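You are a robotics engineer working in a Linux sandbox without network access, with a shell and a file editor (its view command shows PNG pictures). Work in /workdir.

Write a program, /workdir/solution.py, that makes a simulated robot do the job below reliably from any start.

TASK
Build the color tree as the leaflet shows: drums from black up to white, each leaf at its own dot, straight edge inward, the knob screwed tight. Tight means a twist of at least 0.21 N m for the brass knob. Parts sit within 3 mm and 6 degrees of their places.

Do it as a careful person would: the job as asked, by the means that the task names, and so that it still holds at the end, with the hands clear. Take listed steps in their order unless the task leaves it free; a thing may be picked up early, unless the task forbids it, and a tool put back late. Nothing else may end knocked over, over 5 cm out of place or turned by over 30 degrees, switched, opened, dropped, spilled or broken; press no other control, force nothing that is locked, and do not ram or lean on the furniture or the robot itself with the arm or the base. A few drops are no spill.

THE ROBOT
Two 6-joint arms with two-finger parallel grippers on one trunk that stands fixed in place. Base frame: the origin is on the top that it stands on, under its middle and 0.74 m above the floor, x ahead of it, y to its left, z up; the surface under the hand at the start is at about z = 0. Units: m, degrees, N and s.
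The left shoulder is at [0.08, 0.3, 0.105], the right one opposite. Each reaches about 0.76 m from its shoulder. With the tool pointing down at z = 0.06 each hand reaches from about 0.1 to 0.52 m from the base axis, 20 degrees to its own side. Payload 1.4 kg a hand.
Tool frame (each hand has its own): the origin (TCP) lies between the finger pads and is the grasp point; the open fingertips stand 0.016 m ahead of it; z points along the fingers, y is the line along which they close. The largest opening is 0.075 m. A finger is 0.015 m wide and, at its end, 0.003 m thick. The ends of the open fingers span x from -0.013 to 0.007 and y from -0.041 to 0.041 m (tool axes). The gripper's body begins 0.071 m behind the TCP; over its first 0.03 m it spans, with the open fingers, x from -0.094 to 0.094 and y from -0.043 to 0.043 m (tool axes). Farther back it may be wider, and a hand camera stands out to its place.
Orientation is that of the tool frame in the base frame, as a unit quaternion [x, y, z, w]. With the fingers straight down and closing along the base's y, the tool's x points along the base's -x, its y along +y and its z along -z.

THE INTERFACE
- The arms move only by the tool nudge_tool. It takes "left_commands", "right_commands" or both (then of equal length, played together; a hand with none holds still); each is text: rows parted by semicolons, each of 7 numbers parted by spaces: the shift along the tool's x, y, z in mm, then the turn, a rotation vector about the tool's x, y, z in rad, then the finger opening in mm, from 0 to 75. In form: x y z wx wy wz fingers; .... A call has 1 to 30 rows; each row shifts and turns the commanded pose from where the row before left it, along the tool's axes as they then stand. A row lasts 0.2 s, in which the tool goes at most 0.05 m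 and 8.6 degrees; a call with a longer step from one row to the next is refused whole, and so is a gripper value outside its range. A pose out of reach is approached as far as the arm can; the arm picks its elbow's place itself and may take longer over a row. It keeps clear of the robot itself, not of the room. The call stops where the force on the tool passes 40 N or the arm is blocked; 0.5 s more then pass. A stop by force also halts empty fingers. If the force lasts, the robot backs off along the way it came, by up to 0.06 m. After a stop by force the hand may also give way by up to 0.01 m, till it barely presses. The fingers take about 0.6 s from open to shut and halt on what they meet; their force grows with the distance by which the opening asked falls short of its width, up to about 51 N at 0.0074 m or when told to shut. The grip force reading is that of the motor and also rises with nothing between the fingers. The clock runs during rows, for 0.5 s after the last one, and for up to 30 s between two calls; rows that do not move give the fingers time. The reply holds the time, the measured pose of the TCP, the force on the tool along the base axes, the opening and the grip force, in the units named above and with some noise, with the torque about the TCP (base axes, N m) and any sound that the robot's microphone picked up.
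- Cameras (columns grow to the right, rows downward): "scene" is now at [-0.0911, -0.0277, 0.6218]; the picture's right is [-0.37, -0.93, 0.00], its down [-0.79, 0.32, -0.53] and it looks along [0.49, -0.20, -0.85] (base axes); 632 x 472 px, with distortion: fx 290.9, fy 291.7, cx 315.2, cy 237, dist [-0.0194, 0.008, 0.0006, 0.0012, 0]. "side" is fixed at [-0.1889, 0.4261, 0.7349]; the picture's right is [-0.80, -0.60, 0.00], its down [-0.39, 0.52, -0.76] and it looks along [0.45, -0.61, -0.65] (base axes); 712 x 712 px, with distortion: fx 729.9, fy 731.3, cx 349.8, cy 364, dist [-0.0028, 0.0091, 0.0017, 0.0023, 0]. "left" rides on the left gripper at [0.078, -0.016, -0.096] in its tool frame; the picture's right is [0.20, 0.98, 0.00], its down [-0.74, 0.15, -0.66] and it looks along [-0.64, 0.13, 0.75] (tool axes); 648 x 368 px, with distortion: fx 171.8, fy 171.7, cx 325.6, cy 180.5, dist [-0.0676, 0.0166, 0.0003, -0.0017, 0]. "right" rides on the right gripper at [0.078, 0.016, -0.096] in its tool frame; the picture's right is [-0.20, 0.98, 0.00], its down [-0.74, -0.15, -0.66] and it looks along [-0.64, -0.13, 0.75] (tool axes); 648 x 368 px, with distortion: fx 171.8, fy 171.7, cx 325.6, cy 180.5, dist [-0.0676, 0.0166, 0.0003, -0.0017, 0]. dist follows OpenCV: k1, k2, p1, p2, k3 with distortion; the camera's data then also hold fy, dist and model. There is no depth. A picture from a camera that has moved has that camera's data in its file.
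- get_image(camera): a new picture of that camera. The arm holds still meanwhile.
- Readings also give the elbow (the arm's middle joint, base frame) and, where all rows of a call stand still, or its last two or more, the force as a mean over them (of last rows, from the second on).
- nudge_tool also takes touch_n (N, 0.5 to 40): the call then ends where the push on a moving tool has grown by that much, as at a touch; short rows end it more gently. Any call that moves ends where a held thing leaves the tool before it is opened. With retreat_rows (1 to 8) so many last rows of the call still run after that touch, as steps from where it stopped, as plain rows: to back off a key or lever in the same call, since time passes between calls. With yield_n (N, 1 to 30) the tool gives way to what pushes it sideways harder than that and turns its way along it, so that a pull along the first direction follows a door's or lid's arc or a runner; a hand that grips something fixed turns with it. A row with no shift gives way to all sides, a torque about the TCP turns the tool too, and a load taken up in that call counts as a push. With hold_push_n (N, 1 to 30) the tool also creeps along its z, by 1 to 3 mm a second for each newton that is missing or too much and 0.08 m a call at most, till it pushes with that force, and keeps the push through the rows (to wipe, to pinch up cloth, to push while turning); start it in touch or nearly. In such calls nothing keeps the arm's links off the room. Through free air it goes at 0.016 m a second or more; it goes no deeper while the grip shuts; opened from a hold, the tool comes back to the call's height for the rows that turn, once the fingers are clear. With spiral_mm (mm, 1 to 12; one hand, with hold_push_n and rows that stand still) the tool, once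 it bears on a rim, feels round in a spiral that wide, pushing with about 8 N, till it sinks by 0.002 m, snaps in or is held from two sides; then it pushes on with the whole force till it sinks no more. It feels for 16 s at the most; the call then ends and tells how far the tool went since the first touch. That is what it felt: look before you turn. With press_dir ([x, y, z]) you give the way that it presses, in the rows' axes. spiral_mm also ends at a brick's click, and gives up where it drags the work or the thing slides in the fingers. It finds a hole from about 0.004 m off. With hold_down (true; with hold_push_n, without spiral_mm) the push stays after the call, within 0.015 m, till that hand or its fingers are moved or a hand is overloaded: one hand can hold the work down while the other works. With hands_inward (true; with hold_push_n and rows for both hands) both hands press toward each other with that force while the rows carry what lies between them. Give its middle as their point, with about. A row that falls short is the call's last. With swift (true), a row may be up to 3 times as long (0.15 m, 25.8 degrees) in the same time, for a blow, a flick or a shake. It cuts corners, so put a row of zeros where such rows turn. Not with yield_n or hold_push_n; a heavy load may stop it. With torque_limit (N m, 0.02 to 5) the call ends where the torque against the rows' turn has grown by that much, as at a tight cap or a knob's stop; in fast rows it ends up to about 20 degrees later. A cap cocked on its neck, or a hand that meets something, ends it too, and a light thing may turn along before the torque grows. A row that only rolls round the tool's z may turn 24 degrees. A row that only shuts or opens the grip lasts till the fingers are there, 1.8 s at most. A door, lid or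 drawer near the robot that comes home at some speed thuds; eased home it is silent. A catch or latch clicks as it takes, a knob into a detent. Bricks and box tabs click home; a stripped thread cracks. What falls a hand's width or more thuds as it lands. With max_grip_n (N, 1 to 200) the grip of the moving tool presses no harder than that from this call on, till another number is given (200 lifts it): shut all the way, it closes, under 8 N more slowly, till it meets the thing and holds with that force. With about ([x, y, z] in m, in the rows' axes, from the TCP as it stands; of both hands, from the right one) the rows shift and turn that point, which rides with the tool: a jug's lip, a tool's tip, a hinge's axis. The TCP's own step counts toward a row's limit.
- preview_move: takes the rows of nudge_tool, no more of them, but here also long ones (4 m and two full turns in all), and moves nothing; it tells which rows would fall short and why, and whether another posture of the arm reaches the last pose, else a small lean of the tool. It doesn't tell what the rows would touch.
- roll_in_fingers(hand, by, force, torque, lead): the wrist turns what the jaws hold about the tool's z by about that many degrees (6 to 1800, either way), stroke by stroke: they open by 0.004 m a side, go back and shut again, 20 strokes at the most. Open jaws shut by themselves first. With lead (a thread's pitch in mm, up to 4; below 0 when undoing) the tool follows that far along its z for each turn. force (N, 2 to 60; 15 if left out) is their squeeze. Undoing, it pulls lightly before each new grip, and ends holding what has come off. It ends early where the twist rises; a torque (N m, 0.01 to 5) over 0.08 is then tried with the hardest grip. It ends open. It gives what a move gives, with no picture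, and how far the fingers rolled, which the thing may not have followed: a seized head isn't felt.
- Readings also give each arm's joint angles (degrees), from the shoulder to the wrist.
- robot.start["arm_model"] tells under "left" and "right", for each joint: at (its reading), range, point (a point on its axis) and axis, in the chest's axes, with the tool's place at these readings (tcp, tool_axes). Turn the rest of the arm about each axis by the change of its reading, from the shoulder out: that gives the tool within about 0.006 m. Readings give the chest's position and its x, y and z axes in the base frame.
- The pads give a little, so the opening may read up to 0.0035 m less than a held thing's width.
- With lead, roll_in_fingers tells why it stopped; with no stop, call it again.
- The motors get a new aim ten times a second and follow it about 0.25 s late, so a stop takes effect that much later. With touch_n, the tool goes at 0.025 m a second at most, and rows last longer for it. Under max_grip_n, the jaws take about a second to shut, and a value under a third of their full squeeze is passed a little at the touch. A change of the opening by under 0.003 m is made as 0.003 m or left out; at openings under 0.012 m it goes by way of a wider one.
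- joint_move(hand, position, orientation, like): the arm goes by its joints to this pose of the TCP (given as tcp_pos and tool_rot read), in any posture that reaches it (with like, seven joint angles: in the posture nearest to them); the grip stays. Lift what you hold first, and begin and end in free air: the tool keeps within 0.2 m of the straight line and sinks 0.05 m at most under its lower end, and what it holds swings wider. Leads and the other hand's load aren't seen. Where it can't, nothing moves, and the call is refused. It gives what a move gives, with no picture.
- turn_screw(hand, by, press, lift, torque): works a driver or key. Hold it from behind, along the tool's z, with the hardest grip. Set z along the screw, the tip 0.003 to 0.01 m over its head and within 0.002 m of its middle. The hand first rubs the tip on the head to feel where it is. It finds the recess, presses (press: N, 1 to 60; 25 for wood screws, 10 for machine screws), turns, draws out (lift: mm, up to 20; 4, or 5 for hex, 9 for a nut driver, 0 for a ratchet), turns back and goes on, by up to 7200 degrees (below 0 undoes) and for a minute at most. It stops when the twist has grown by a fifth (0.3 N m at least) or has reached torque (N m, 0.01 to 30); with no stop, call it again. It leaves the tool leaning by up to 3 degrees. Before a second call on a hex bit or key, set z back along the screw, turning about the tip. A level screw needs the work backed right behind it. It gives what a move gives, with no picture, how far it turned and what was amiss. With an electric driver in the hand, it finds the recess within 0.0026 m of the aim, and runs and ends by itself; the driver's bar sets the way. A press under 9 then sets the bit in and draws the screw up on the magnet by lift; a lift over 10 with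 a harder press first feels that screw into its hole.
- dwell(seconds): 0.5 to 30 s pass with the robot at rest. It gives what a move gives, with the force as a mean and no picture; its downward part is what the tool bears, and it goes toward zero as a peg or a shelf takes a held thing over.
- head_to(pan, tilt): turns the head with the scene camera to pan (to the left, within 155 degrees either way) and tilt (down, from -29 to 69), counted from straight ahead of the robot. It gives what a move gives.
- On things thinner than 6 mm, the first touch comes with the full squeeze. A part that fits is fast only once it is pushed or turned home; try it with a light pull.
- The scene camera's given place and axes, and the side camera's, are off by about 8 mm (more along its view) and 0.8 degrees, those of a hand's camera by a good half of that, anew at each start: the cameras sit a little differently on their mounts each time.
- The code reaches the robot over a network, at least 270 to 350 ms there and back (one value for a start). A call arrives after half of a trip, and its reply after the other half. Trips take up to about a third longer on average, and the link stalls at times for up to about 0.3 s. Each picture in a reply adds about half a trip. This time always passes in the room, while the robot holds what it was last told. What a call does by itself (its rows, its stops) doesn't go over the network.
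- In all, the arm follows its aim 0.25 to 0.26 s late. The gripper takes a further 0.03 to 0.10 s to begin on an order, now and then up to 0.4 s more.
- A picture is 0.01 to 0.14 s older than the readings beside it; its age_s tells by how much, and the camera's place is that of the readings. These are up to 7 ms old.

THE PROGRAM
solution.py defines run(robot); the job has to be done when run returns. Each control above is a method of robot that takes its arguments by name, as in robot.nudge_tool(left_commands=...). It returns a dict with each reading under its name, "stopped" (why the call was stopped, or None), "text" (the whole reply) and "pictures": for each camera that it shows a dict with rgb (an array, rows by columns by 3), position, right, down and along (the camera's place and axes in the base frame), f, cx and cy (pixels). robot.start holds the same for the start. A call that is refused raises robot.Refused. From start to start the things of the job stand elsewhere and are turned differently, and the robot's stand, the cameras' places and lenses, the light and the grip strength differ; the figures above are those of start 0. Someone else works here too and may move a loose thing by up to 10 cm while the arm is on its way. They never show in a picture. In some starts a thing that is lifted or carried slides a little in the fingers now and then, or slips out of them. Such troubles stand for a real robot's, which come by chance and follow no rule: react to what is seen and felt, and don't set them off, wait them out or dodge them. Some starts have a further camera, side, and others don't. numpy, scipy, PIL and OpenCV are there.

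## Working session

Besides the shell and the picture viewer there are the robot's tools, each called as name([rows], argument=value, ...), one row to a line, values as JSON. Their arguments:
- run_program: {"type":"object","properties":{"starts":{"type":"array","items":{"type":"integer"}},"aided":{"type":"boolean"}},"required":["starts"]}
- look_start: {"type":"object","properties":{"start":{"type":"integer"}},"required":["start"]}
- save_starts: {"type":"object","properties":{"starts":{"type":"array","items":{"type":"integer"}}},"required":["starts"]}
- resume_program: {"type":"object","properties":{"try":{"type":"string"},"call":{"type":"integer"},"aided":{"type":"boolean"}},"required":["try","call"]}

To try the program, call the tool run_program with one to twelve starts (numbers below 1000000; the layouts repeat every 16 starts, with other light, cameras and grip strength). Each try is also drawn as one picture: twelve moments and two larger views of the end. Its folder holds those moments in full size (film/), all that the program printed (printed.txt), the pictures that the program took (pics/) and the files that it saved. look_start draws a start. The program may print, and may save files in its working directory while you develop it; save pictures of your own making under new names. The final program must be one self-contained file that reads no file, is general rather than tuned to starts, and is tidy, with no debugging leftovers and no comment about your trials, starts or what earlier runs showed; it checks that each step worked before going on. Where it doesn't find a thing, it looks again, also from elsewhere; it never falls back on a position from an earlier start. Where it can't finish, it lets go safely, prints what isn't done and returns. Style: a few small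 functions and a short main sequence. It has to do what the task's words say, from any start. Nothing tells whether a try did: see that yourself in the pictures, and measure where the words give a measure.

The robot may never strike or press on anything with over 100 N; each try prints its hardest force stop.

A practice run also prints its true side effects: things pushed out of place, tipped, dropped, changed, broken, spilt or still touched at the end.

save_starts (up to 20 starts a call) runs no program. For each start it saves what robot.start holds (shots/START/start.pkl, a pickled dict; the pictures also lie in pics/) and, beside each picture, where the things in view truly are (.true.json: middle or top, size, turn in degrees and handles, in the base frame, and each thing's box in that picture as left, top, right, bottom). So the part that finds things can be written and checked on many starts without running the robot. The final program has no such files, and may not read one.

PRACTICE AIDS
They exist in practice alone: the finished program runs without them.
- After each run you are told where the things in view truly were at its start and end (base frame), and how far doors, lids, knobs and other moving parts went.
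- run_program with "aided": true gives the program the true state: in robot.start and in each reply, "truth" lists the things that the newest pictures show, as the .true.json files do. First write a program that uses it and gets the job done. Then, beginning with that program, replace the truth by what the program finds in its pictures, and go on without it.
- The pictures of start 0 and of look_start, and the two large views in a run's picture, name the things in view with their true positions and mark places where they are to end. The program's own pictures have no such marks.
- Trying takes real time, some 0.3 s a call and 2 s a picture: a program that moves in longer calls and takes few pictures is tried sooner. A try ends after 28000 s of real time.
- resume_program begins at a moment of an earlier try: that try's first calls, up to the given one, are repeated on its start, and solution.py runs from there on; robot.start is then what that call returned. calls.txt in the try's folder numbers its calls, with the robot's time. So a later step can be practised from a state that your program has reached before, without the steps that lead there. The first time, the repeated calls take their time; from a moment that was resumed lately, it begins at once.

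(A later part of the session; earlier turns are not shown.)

```bash
cd /workdir && cat src/c_view.py; cat dev/dbg.py | head -150
```

```text
# ---------------------------------------------------------------- fitting outlines to pictures

def tone(rgb):
    """Brightness and two colour axes on a log scale, so that steps hardly depend on the light."""
    return np.log(np.asarray(rgb, np.float32) + 20) @ np.float32([[.33, 1, .5], [.33, -1, .5], [.33, 0, -1]])


def chroma(rgb):
    return (tone(rgb) * [0, 1, 1]).round(2)


def edge(points, along, outward, step=(0, 0, 0), weight=1.0):
    """Outline samples: place, tangent, outward direction, expected step in tone inward, weight."""
    out = np.zeros((len(points), 13))
    out[:, :3], out[:, 3:6], out[:, 6:9] = points, unit(np.array(along, float)), unit(np.array(outward, float))
    out[:, 9:12], out[:, 12] = unit(np.array(step, float)), weight
    return out


def line(a, b, outward, count, **more):
    share = (np.arange(count)[:, None] + .5) / count
    return edge(a + share * np.subtract(b, a), np.subtract(b, a), outward, **more)


def ring(centre, radius, count, **more):
    angle = (np.arange(count) + .5) * 2 * np.pi / count
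    outward = np.stack([np.cos(angle), np.sin(angle), 0 * angle], 1)
    return edge(centre + radius * outward, np.cross(Z, outward), outward, **more)


class Fit:
    """A thing's pose in the camera frame, what the picture alone tells of it, and how well it matched."""

    def __init__(self, seen, information=None, pull=None, match=0, count=0, score=0):
        self.seen, self.information, self.pull = seen, information, pull
        self.match, self.count, self.score = match, count, score


class View:
    def __init__(self, picture):
        self.rgb = cv2.GaussianBlur(picture["rgb"].astype(np.float32), (0, 0), .6)
        self.tone = tone(self.rgb)
        self.focal = np.array([picture["f"], picture.get("fy", picture["f"])])
        self.centre = np.array([picture["cx"], picture["cy"]])
        self.dist = np.array(picture.get("dist", np.zeros(5)), float)
        axes = np.array([picture["right"], picture["down"], picture["along"]], float).T
        self.given = pose(picture["position"], Rotation.from_matrix(axes).as_matrix())
        self.pose = self.given
        self.free = np.zeros(self.rgb.shape[:2], np.float32)
        self.free[2:-2, 2:-2] = 1

    def pixels(self, points):
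        """Where points of the camera frame show; those far outside the view land off the picture."""
        xy = points[..., :2] / np.maximum(points[..., 2:], 1e-3)
        x, y = np.moveaxis(np.clip(xy, -4, 4), -1, 0)
        k1, k2, p1, p2, k3 = self.dist
        r = x * x + y * y
        gain = 1 + r * (k1 + r * (k2 + r * k3))
        u = x * gain + 2 * p1 * x * y + p2 * (r + 2 * x * x)
        v = y * gain + p1 * (r + 2 * y * y) + 2 * p2 * x * y
        return np.stack([u, v], -1) * self.focal + self.centre

    def read(self, image, uv):
        count = uv.size // 2
        rows = np.resize(uv.astype(np.float32), (count // 512 + 1, 512, 2))
        values = cv2.remap(image, rows, None, cv2.INTER_LINEAR).reshape(-1, *image.shape[2:])
        return values[:count].reshape(uv.shape[:-1] + image.shape[2:])

    def colours(self, points):
        """The colours at points of the base frame, and whether each is in sight."""
        uv = self.pixels(apply(inv(self.pose), points))
        return self.read(self.rgb, uv), self.read(self.free, uv) > .99

    def cover(self, points, margin):
        """Leaves out the part of the picture that a convex body covers (points in the camera frame)."""
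        hull = cv2.convexHull(self.pixels(points).round().astype(np.int32))
        cv2.fillConvexPoly(self.free, hull, 0)
        cv2.polylines(self.free, [hull], True, 0, 2 * margin + 1)

    def tones(self, poses, points):
        """The tones at a thing's points, for each of many poses of the thing."""
        parts = np.array_split(inv(self.pose) @ poses, len(poses) // 4000 + 1)
        return np.concatenate([self.read(self.tone, self.pixels(apply(seen, points))) for seen in parts])

    def scan(self, outline, poses, gap):
        """How well an outline shows at each of many poses, by the steps in tone across it."""
        inner, outer = (self.tones(poses, outline[:, :3] + way * outline[:, 6:9]) for way in (-gap, gap))
        size, signed = length(inner - outer), ((inner - outer) * outline[:, 9:12]).sum(-1)
        score = np.where(outline[:, 9:12].any(1), signed, size) / (size + .15)
        return (score * inner.any(-1) * outer.any(-1)).mean(1)

    def lay(self, outline, seen):
        """An outline's pixels, outward normals, and the pixels' change with a small motion of the thing."""
        points = outline[:, :3]
        uv = self.pixels(apply(seen, points))
        slope = np.stack([self.pixels(apply(seen, points + 1e-5 * a)) - uv for a in (X, Y, Z)], 2) / 1e-5
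        along = unit(np.einsum("nij,nj->ni", slope, outline[:, 3:6]))
        normal = along[:, ::-1] * [1, -1]
        normal *= np.sign(np.einsum("ni,nij,nj->n", normal, slope, outline[:, 6:9]) + 1e-9)[:, None]
        return uv, normal, np.concatenate([slope, np.cross(points[:, None], slope)], 2)

    def edge_maps(self, outline, uv, normal, reach, blur):
        """For each sample, how much the places around it look like its edge."""
        smooth = cv2.GaussianBlur(self.tone, (0, 0), blur)
        grid = np.stack(np.meshgrid(*[np.arange(-reach, reach + 1)] * 2), -1).reshape(-1, 2)
        at = uv[:, None] + grid
        gx, gy = (self.read(cv2.Sobel(smooth, -1, *d) * (blur + .6) / 3.2, at) for d in ((1, 0), (0, 1)))
        nx, ny = normal.astype(np.float32).T[:, :, None, None]
        across, along = -(gx * nx + gy * ny), np.linalg.norm(gx * ny - gy * nx, axis=2)
        size = np.linalg.norm(across, axis=2)
        signed = np.einsum("npc,nc->np", across, outline[:, 9:12].astype(np.float32))
        score = np.where(outline[:, 9:12].any(1)[:, None], signed, size) - along
        return np.maximum(score / (size + along + .1), -.2) * (self.read(self.free, at) > .5)

    def search(self, outline, seen, doubt, keep):
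        """The likeliest few poses within the doubt, by a random search that narrows."""
        uv, normal, slope = self.lay(outline, seen)
        root = np.linalg.cholesky(doubt)
        moves = (slope @ root).astype(np.float32)
        wide = np.percentile(np.linalg.norm(moves, axis=2), 90)
        reach = int(np.clip(3 * wide, 3, 45))
        maps = self.edge_maps(outline, uv, normal, reach, np.clip(wide / 8, .6, 1.3))
        rows = np.arange(len(outline))[:, None]
        chance = np.random.default_rng(0)
        tries = chance.normal(size=(int(np.clip(150 * wide ** 2, 1000, 12000)), 6)) * 1.2
        for narrow in (2.5, 1.5, 1, .6, 0):
            shift = np.clip(np.rint(moves @ tries.T.astype(np.float32)), -reach, reach).astype(int) + reach
            score = maps[rows, shift[:, 1] * (2 * reach + 1) + shift[:, 0]].sum(0) - .5 * (tries ** 2).sum(1)
            order = np.argsort(-score)[:400]
            best = []
            while len(order) and len(best) < keep + 8 * narrow:
                best.append(tries[order[0]])
                apart = np.abs(shift[:, :, order] - shift[:, :, order[:1]]).sum(1).mean(0)
                order = order[apart > 1.5]
            jitter = chance.normal(size=(80, len(best), 6)) * chance.uniform(.3, 2, (80, len(best), 1))
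            tries = np.vstack([best, (best + jitter * min(narrow / wide, .5)).reshape(-1, 6)])
        return [seen @ motion(root @ b) for b in best]

    def nearest_edges(self, outline, uv, normal, reach):
        """How far along its normal each sample's edge lies, and how clear that edge is."""
        offsets = np.arange(-reach - 1.5, reach + 1.51, .5)
        at = uv[:, None] + normal[:, None] * offsets[:, None]
        profile = self.read(self.rgb, at)
        size = np.linalg.norm(profile[:, :-2] - profile[:, 2:], axis=2)
        tones = tone(profile)
        step = tones[:, :-4] - tones[:, 4:]
        signed = np.einsum("npc,nc->np", step, outline[:, 9:12])
        clear = np.where(outline[:, 9:12].any(1)[:, None], signed, np.linalg.norm(step, axis=2))
        before, here, after = size[:, :-2], size[:, 1:-1], size[:, 2:]
        clear = np.maximum(clear, 0) * (here > before) * (here >= after) * (self.read(self.free, at)[:, 2:-2] > .5)
        clear = clear ** 2 / (clear ** 2 + .05 ** 2) * (1 + .3 * np.minimum(clear, 1)) / 1.3
        pick = np.arange(len(uv)), (clear * np.exp(-.5 * (offsets[2:-2] / reach) ** 2)).argmax(1)
        finer = .25 * (before - after)[pick] / np.minimum((before - 2 * here + after)[pick], -1e-6)
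        return offsets[2:-2][pick[1]] + np.clip(finer, -.3, .3), clear[pick]

    def refine(self, outline, seen, expected, doubt):
        firm = np.linalg.inv(doubt)
        for reach in (3, 2.5, 2, 1.5, 1.5, 1.5):
            uv, normal, slope = self.lay(outline, seen)
            gap, clear = self.nearest_edges(outline, uv, normal, reach)
            rows = np.einsum("ni,nij->nj", normal, slope)
            off, change = vector(inv(expected) @ seen), np.zeros(6)
            for _ in range(3):
                agree = clear / (1 + ((gap - rows @ change) / (.35 * reach)) ** 2) ** 2
                weight = agree * outline[:, 12] / .5 ** 2
                information = rows.T @ (rows * weight[:, None])
                change = np.linalg.solve(information + firm, rows.T @ (weight * gap) - firm @ off)
            seen = seen @ motion(change)
        count = (self.read(self.free, uv) > .5).sum()
        pull = firm @ (off + change)
        fit = Fit(seen, information, pull, agree.sum() / max(count, 1), count, agree.sum() - .5 * (off + change) @ pull)
        fit.uv, fit.agree = uv, agree  #DBG
        return fit

    def fit(self, outline, where, doubt, keep=4):
        """Fits the outline of a thing that should be near a pose of the base frame."""
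        expected = inv(self.pose) @ where
        if len(outline) < 8 or self.colours(apply(where, outline[:, :3]))[1].sum() < 8:
            return Fit(expected)
        fits = [self.refine(outline, seen, expected, doubt) for seen in self.search(outline, expected, doubt, keep)]
        return max(fits, key=lambda fit: fit.score)



import pickle, time, traceback, os
np.set_printoptions(precision=1,suppress=True,linewidth=200)
DBG={'ims':[],'log':[],'truth':{},'n':0,'t':0,'calls':0,'views':[]}
NAMES={'foot':'color tree foot','disc':'top disc','knob':'brass knob'}|{d:d+' drum' for d in DRUMS}|{h:h+' hue leaf' for h in HUES}
def true_pose(name,t):
    k=KIT[name]
    if name in HUES: return flat(t[0],t[1],t[3],t[2])@pose((-k.widths.max()/2,0,-LEAF_HEIGHT/2))
    return flat(t[0],t[1],t[3],t[2]-(ROD_TOP/2 if name=='foot' else k.height/2))
def layout_of(start):
    f=[t for t in start['truth'] if t['name']=='color tree foot'][0]
    return min(LAYOUTS,key=lambda l:length(np.array(l['color tree foot'][:2])-f['centre'][:2]))
def seed(world,lay,noise=.006):
    rng=np.random.default_rng(1)
    for n in NAMES:
        if n in HUES: continue
        T=true_pose(n,lay[NAMES[n]]);T[2,3]=0;T[:2,3]+=rng.normal(size=2)*noise
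        world.add(n,T,spread([9,9,.2],[.1,.1,2 if n=='foot' else 0]))
    for side,hs in ((0,['green','red','purple','yellow']),(1,['blue','pink','orange','teal'])):
        T=true_pose(hs[1],lay[NAMES[hs[1]]])@inv(Holder.seats[1]);T[2,3]=0;T[:2,3]+=rng.normal(size=2)*noise
        world.add(HOLDERS[side],T,spread([9,9,.2],[.1,.1,2]))
        for h,s in zip(hs,Holder.seats): world.add(h,s,spread([1,.4,.5],[3,1,.5]),HOLDERS[side])
def note(*a):
    s=' '.join(f'{x:.3f}' if isinstance(x,float) else str(x) for x in a)
    DBG['log'].append(f"[{DBG['t']:.0f}s c{DBG['calls']}] "+s)
def say(*a):
    note(*a);print(DBG['log'][-1])
def debug_look(world,view,reply):
    DBG['calls']+=1;DBG['n']+=1;view.n=DBG['n']
    view.truth={t['name']:[*t['centre'],t['yaw'],t['tilt']] for t in reply.get('truth') or []}
    DBG['truth'].update(view.truth)
    pic=dict(reply['pictures'][view.camera]);pic['rgb']=None
    DBG['views'].append(dict(n=view.n,camera=view.camera,picture=pic,truth=view.truth,values=dict(world.belief.values),parent=dict(world.parent),
        where={k:world.where(k) for k in [*world.parent,*SIDE] if world.known(k)},angles={s:a.angles for s,a in world.arms.items()},width={s:a.width for s,a in world.arms.items()},cov=world.belief.cov.astype(np.float32),rows=dict(world.belief.rows)))
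def mm(T): v=vector(T);return np.r_[v[:3]*1000,np.degrees(v[3:])]
def debug_fit(world,view,name,fit,expected):
    n=getattr(view,'n',0);txt=f'{n} {view.camera[0]} {name} {fit.match:.2f}/{fit.count}'
    if not fit.count: return note('  fit',txt)
    t=getattr(view,'truth',{}).get(NAMES.get(name));extra=''
    if t and fit.count:
        T=true_pose(name,t);e=mm(inv(T)@view.pose@fit.seen);extra=f' vs truth {(place(view.pose@fit.seen)-place(T))*1000} {e[3:] if name in HUES or name=="foot" else ""} tilt {t[4]}'
    note('  fit',f'#{len(DBG["ims"])}',txt,'' if fit.good else 'BAD','inn',mm(inv(expected)@fit.seen),extra)
    uv=getattr(fit,'uv',view.pixels(place(expected)[None]));ag=getattr(fit,'agree',[0])
    ins=uv[(uv>0).all(1)&(uv<view.rgb.shape[1::-1]).all(1)]
    if not len(ins): ins=np.array([view.centre])
    lo,hi=ins.min(0),ins.max(0);half=max(((hi-lo)/2).max()+10,30);sc=150/half;c=(lo+hi)/2
    M=np.array([[sc,0,150-sc*c[0]],[0,sc,150-sc*c[1]]])
    v=cv2.warpAffine(view.rgb[...,::-1].clip(0,255).astype(np.uint8),M,(300,300),flags=cv2.INTER_CUBIC)
    m=cv2.warpAffine(view.free,M,(300,300))<.5;v[m]=v[m]*.8+[40,0,0]
    for u,w in zip(uv,ag): cv2.circle(v,tuple((M@[*u,1]).round().astype(int).clip(-9999,9999)),1,(0,255,0) if w>.35 else (0,0,255),-1)
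    cv2.putText(v,txt,(3,13),0,.45,(0,255,255) if fit.good else (0,0,255),1)
    DBG['ims'].append(cv2.imencode('.jpg',v,[1,92])[1])
def debug_reply(arm,reply):
    DBG['t']=reply['time_s'];DBG['calls']+=1
    heard=[l for l in reply['text'].split('\n') if 'heard' in l]
    s=arm.side
    note('    ',s,'at',(place(arm.read)*1000).round(),'err',(place(arm.read)-place(arm.aim))*1000,f'{np.degrees(length(vector(inv(arm.aim)@arm.read)[3:])):.1f}','F',np.array(reply[s+'_contact_force']),'M',reply[s+'_moment'],'w',reply[s+'_gripper_width'],reply[s+'_grip_force'])
    DBG.setdefault('replies',[]).append(dict(n=DBG['calls'],side=s,aim=arm.aim,read=arm.read,F=reply[s+'_contact_force'],M=reply[s+'_moment'],text=reply['text'][:1500]))
    odd=[l for l in reply['text'].split('\n') if l and not l.startswith(('left','right','time_s','chest','head pan','stopped','heard','stops so'))]
    if odd: say('  ?',str(odd)[60:160],(place(arm.read)*1000).round())
    if reply['stopped'] and 'torque grew' in reply['stopped'] and not heard: return note('  !',reply['stopped'][:30])
    if heard or reply['stopped']: say('  !',s,heard,str(reply['stopped'])[:70])
def debug_dump():
    open('log.txt','w').write('\n'.join(DBG['log'])+'\n')
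    ims=DBG['ims']
    for k in range(0,len(ims),20):
        p=[cv2.imdecode(i,1) for i in ims[k:k+20]];p=p+[p[0]*0]*(-len(p)%5)
        cv2.imwrite(f'fits{k//20:02d}.jpg',np.vstack([np.hstack(p[i:i+5]) for i in range(0,len(p),5)]),[1,90])
    pickle.dump(DBG.get('replies'),open('replies.pkl','wb'))
    pickle.dump(DBG['views'],open('views.pkl','wb'))
def guarded(f):
    def run(robot):
        try: f(robot)
        except Exception: say(traceback.format_exc()[-450:])
        note('cpu',time.process_time());debug_dump()
    return run
def debug_chances(world,view,name,poses,scores):
    if not len(scores): DBG['chance']=(-9,-9,np.zeros(3));return note('  find',name,'nothing')
    poses=np.array(poses);b=scores.argmax();far=length(place(poses)-place(poses[b]))>(.035 if isinstance(KIT[name],Round) else .1)
    DBG['chance']=(scores[b],scores[far].max(initial=-9),place(poses[b]));DBG.setdefault('chances',[]).append((name,*DBG['chance']))
    note('  find',name,f'{scores[b]:.2f} next {scores[far].max(initial=-9):.2f}',place(poses[b])*1000,yaw(poses[b]).round())
def debug_leaf(view,hue):
    t,f=view.truth.get(NAMES[hue]),view.truth.get(NAMES['foot'])
    if not t or not f: return ''
    F=true_pose('foot',f);F[2,3]=0
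    return f"true {mm(inv(F@seat(hue))@true_pose(hue,t))[[0,1,2,5]]} tilt {t[4]}"
def debug_survey(world):
    lay=min(LAYOUTS,key=lambda l:length(np.array(l['color tree foot'][:2])-place(world.where('foot'))[:2]))
    return np.array([length(place(world.where(n))[:2]-place(true_pose(n,lay[NAMES[n]]))[:2])*1000 for n in NAMES]).round()
def debug_end(world):
    view=world.look('scene')
    say('believed',*[f'{h[:2]}{misfit(world,h)*1000:.1f}' for h in HUES if world.parent.get(h)=='foot'],'retakes',sum(world.retakes.values()))
    T=DBG['truth']
    if T:
        F=true_pose('foot',T[NAMES['foot']]);F[2,3]=0
        say('true',*[f'{h[:2]}{1000*length(apply(inv(F@seat(h)),np.array(T[NAMES[h]][:3]))-KIT[h].corners.max(0)/2):.1f}' for h in HUES],[T[NAMES[n]][2] for n in STACK])
PROBE=False
def debug_probe(arm,grip,heading):
    if not PROBE: return
    w=arm.world
    def tr():
        t=w.look('scene').truth;return t.get('brass knob'),t.get('color tree foot')
    note('probe',*tr())
    for k in range(3):
        arm.grip(0);ms=[]
        for a in range(3,25,3):
            arm.play(arm.straining(grip(np.array([heading-a]*2)),-1.5*Z,PINCH));ms.append(float(arm.moment[2]))
            if ms[-1]>.45+.1*k: break
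        arm.go(grip(heading-a+2),settle=False);arm.grip(KNOB_OPENING);arm.go(grip(heading))
        say('probe',ms,*tr())
```

```bash
cd /workdir && cat dev/t61.py; cat dev/t60.py; cat dev/ed.py; cat dev/smoke.py | head -120; cat dev/sel.sh; cat dev/lib.py
```

```text
from lib import *
def hand(side,T,opening):
    o=opening*1000
    fingers = [(x, sign * (y + o / 2), z, r) for x, y, z, r in FINGER_BALLS for sign in (1, -1)]
    b=np.array(HAND_BALLS + [(78, -16 * SIDE[side], -96, 19)] + fingers) / 1000
    return apply(T,b[:,:3]),b[:,3]
lean,heading=grid(np.arange(-30,31,10),[90,-90])
for z,nm in ((.003,'tab'),(.124,'top')):
  for gname,hue in (('outer','teal'),('outer','purple'),('outer','pink'),('low','teal'),('top','teal')):
    g2={'outer':outer_grip(hue),'low':LOW_GRIP,'top':top_grip(42)}[gname];out=[]
    w=.039 if nm=='tab' else KIT[hue].widths[-1]
    lying=pose(turn=turn(X,90));G=inv(lying)@tool(apply(lying,(w/2,0,z)),heading,lean)@pose((.0015,0,-.0145))
    for g in G: out.append(min(ball_gap(*hand(s,g,w+.025),*hand(OTHER[s],backed(g2,way),.028)) for s in SIDE for way in (0,.03)))
    print(nm,gname,hue,(np.array(out).reshape(-1,2).T*1000).round().tolist())
from lib import *
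rng=np.random.default_rng(0);res=[]
for n in range(16):
    w=fake_world(n)
    for d in DRUMS: w.add(d,pose(Z*seat_height(d)),spread(1,1),'foot')
    for h in ('blue','green','teal'): w.add(h,seat(h),spread(1,1),'foot')
    w.belief.values['foot']=w.belief.values['foot']@flat(0,0,rng.uniform(0,360))
    hue='orange';w.parent.pop(hue);leaf=KIT[hue];k=0
    while k<8:
        face=rng.choice([90,-90]);T=flat(rng.uniform(.14,.36),rng.uniform(-.4,.35),rng.uniform(0,360),.002)@pose(turn=turn(X,face))@pose(-LEAF_MIDDLE)
        if distance(apply(T,leaf.balls[:,:3]),w.solids()+STANDS).min()<.008 or not min(w.across)<place(T)[1]<max(w.across): continue
        k+=1;lying=pose(turn=turn(X,face));lean,heading=grid(np.arange(-50,41,10),[90,-90]);row=[]
        for spot in ((.021,0,.003),(.021,0,.126)):
            g=T@inv(lying)@tool(apply(lying,spot),heading,lean)@pose((.0015,0,-.0145))
            row.append(np.max([np.min([a.ease(backed(g,way),.064,[hue]) for way in (0,.07)],0) for a in w.arms.values()],0).reshape(-1,2).max(1))
        res.append(row)
res=np.array(res)>0;L=np.arange(-50,41,10)
print('each lean',dict(zip(L,res[:,0].mean(0).round(2))))
for lo,hi in ((-10,10),(-30,30),(-50,40)):
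    m=(L>=lo)&(L<=hi);print(lo,hi,'tab',res[:,0][:,m].any(1).mean(),'either',res[:,:,m].any((1,2)).mean())
def sub(f,a,b,n=1):
    f='/workdir/'+(f if '/' in f else 'src/'+f+'.py');s=open(f).read(); assert s.count(a)>=1,(f,a); open(f,'w').write(s.replace(a,b) if n==0 else s.replace(a,b,n))
def between(f,a,b,new):
    f='/workdir/'+(f if '/' in f else 'src/'+f+'.py');s=open(f).read();i=s.index(a);j=s.index(b,i+1) if b else len(s);open(f,'w').write(s[:i]+new+s[j:])
"""kinematic fake robot: runs the whole program with perfect perception, to catch plain bugs.  smoke.py LAYOUT..."""
from lib import *
class Rob:
    class Refused(Exception): pass
    def __init__(s,n):
        s.start=pickle.load(open(f'/workdir/shots/{n}/start.pkl','rb'));s.t=0;s.strokes=0
        s.pose={h:read_pose(s.start,h) for h in SIDE};s.w={h:.075 for h in SIDE}
        s.mount={h:inv(s.pose[h])@View(s.start['pictures'][h]).given for h in SIDE}
    def reply(s,stopped=None):
        r=dict(stopped=stopped,text='',time_s=s.t)
        for h in SIDE:
            r|={h+'_tcp_pos':place(s.pose[h]),h+'_tool_rot':Rotation.from_matrix(s.pose[h][:3,:3]).as_quat(),h+'_gripper_width':s.w[h],h+'_contact_force':[0,0,0],h+'_moment':[0,0,.5*(W[0].wound>2100 and 0<s.w[h]<.04)],h+'_grip_force':0}
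        return r
    def nudge_tool(s,left_commands=None,right_commands=None,torque_limit=None,**k):
        h='left' if left_commands else 'right';rows=np.array([[float(x) for x in r.split()] for r in (left_commands or right_commands).split(';')])
        assert len(rows)<=30 and length(rows[:,:3]).max()<=50 and length(rows[:,3:6]).max()<=np.radians(8.6) and rows[:,6].min()>=0 and rows[:,6].max()<=75,(length(rows[:,:3]).max(),length(rows[:,3:6]).max())
        stopped=None
        if torque_limit:
            s.strokes+=1
            if s.strokes>5: rows=rows[:2];stopped='torque grew'
        for r in rows: s.pose[h]=s.pose[h]@motion(np.r_[r[:3]/1000,r[3:6]]);s.t+=.2
        s.t+=1
        if rows[-1,6]>0: s.w[h]=rows[-1,6]/1000;s.shut=getattr(s,'shut',{})|{h:False}
        elif not s.shut.get(h):
            s.shut[h]=True;w=W[0];tip=place(w.arms[h].tool())
            c={n:length(apply(w.where(n),Z*KIT[n].height/2)-tip) for n in STACK if w.known(n)}|{'rod':length(apply(w.where('foot'),Z*(ROD_TOP-.005))-tip)-(.0 if s.w[h]<.031 and s.w[h]>.029 else -1)}
            n=min(c,key=c.get);s.w[h]=.003 if min(abs(s.w[h]-LEAF_OPENING),abs(s.w[h]-.02))<1e-4 else .008 if n=='rod' else 2*KIT[n].radius-.0015
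        return s.reply(stopped)
    def preview_move(s,**k): return dict(text='every row is in reach')
    def head_to(s,**k): return s.reply()
    def get_image(s,camera):
        p=dict(s.start['pictures'][camera])
        if camera in SIDE:
            T=s.pose[camera]@s.mount[camera];p|=dict(position=T[:3,3],right=T[:3,0],down=T[:3,1],along=T[:3,2])
        s.t+=.5
        return dict(pictures={camera:p})
W=[None];_init=World.__init__
def init(self,robot): W[0]=self;_init(self,robot)
World.__init__=init
def fit(view,outline,where,doubt,keep=4): return Fit(inv(view.pose)@where,inv(spread(.5,.3)),np.zeros(6),.6,50,30)
View.fit=fit
def debug_fit(*a): pass
def debug_end(*a): pass
def debug_look(world,view,reply): view.truth={};DBG['calls']+=1
for n in map(int,sys.argv[1:]):
    ref=Rob(n);w0=World(ref);seed(w0,LAYOUTS[n%16],0);w0.add('leaflet',flat(*LEAFLETS[n%16]),spread(3,1))
    def chances(world,view,name):
        if name in DRUMS: world.shade[name]=DRUMS.index(name)
        return w0.where(name)[None],np.ones(1)
    def hue_votes(world,view): return np.array([[h==k for k in HUES] for h in ['green','red','purple','yellow','blue','pink','orange','teal']],float)
    import lib;lib.__dict__.update(chances=chances,hue_votes=hue_votes,debug_fit=debug_fit,debug_end=debug_end,debug_look=debug_look)
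    t=time.process_time();rob=Rob(n);DBG['calls']=0
    run(rob);print('layout',n,'robot time',round(rob.t),'cpu',round(time.process_time()-t))
sel () 
{ 
    awk -v a=$2 -v b=$3 '{ if (match($0,/ c[0-9]+\]/)) { n=substr($0,RSTART+2,RLENGTH-3)+0; if(n>=a&&n<=b) print } }' runs/${RUN:-026}_start$1/log.txt | grep -v barred | cut -c1-${4:-190}
}
import sys,glob,pickle,json
sys.path.insert(0,'/workdir/dev')
for _f in sorted(glob.glob('/workdir/src/[a-z]*_*.py')): exec(compile(open(_f).read(),_f,'exec'))
for _f in ('layouts','dbg'): exec(compile(open(f'/workdir/dev/{_f}.py').read(),_f+'.py','exec'))
np.set_printoptions(precision=2,suppress=True,linewidth=200)
from tr import truth
def draw(view,fits,size=(175,125),sc=4,txt=''):
    v=cv2.resize(view.rgb[...,::-1].clip(0,255).astype(np.uint8),None,fx=sc,fy=sc,interpolation=cv2.INTER_CUBIC)
    m=cv2.resize(view.free,None,fx=sc,fy=sc)<.5;v[m]=v[m]*.7+[60,0,0]
    fits=[f for f in fits if hasattr(f,'uv')]
    for f in fits:
        for u,w in zip(f.uv,f.agree): cv2.circle(v,tuple(((u+.5)*sc-.5).round().astype(int).clip(-9999,9999)),1,(0,255,0) if w>.35 else (0,0,255),-1)
    c=np.clip(np.median(fits[0].uv,0),0,view.rgb.shape[1::-1])*sc if fits else np.array(v.shape[1::-1])/2
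    v=cv2.getRectSubPix(v,(size[0]*sc,size[1]*sc),tuple(map(float,c.round())))
    cv2.putText(v,txt,(4,14),0,.5,(0,255,255),1)
    return v
def sheet(ims,cols,f='v/a.png',sc=1):
    ims=list(ims)+[ims[0]*0]*(-len(ims)%cols)
    m=np.vstack([np.hstack(ims[i:i+cols]) for i in range(0,len(ims),cols)])
    cv2.imwrite(f,cv2.resize(m,None,fx=sc,fy=sc,interpolation=cv2.INTER_AREA))
def tcp_of(rd,h): return pose(rd[h+'_tcp_pos'],Rotation.from_quat(rd[h+'_tool_rot']).as_matrix())
def adjoint(t):
    out = np.kron(np.eye(2), t[:3, :3])
    out[:3, 3:] = np.cross(t[:3, 3], t[:3, :3].T).T
    return out

class Fake:
    """kinematic stand-in"""
    def __init__(s,n): s.start=pickle.load(open(f'/workdir/shots/{n}/start.pkl','rb'))
def fake_world(n):
    w=World(Fake(n));seed(w,LAYOUTS[n%16],0)
    w.add('leaflet',flat(*LEAFLETS[n%16]),spread(3,1));w.fence_in()
    for a in w.arms.values(): a.angles=REST;a.aim=a.read=links(a.side,a.angles)[-1]
    return w
class Views(dict):
    def __getitem__(s,n):
        v=dict.__getitem__(s,n)
        return dict(v,picture=dict(v['picture'],rgb=cv2.imread(s.files[n-1])[...,::-1].copy()))
def load_views(run):
    V=Views({v['n']:v for v in pickle.load(open(f'/workdir/runs/{run}/views.pkl','rb'))})
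    V.files=sorted([f for f in glob.glob(f'/workdir/runs/{run}/pics/*.png') if '/000_' not in f],key=lambda f:int(f.split('/')[-1].split('_')[0]))
    return V
def fit_tiles(run,ids):
    out=[]
    for i in ids:
        m=cv2.imread(f'/workdir/runs/{run}/fits{i//20:02d}.jpg');r,c=divmod(i%20,5);out.append(m[r*300:r*300+300,c*300:c*300+300])
    return out
def crop(v,box=None,sc=1,g=1):
    im=v['picture']['rgb'][...,::-1]
    if box: im=im[box[1]:box[3],box[0]:box[2]]
    im=cv2.resize((255*(im/255)**g).astype(np.uint8),None,fx=sc,fy=sc,interpolation=cv2.INTER_CUBIC)
    cv2.putText(im,str(v['n']),(4,14),0,.5,(0,255,255),1)
    return im
def restore(v):
    w=fake_world(1);w.belief.values=dict(v['values']);w.parent=dict(v['parent']);w.belief.cov=v['cov'].astype(float);w.belief.rows=v['rows']
    for s,a in w.arms.items(): a.angles=v['angles'][s];a.width=v['width'][s]
    view=View(v['picture']);view.camera=v['camera']
    if view.camera!='scene': w.arms[view.camera].mask(view)
    view.pose=w.where(view.camera+' eye');view.white=np.median(view.tones(pose(w.open_spots(view,.03)),[np.zeros(3)]) if len(w.open_spots(view,.03)) else view.tone,(0,1));return w,view
```

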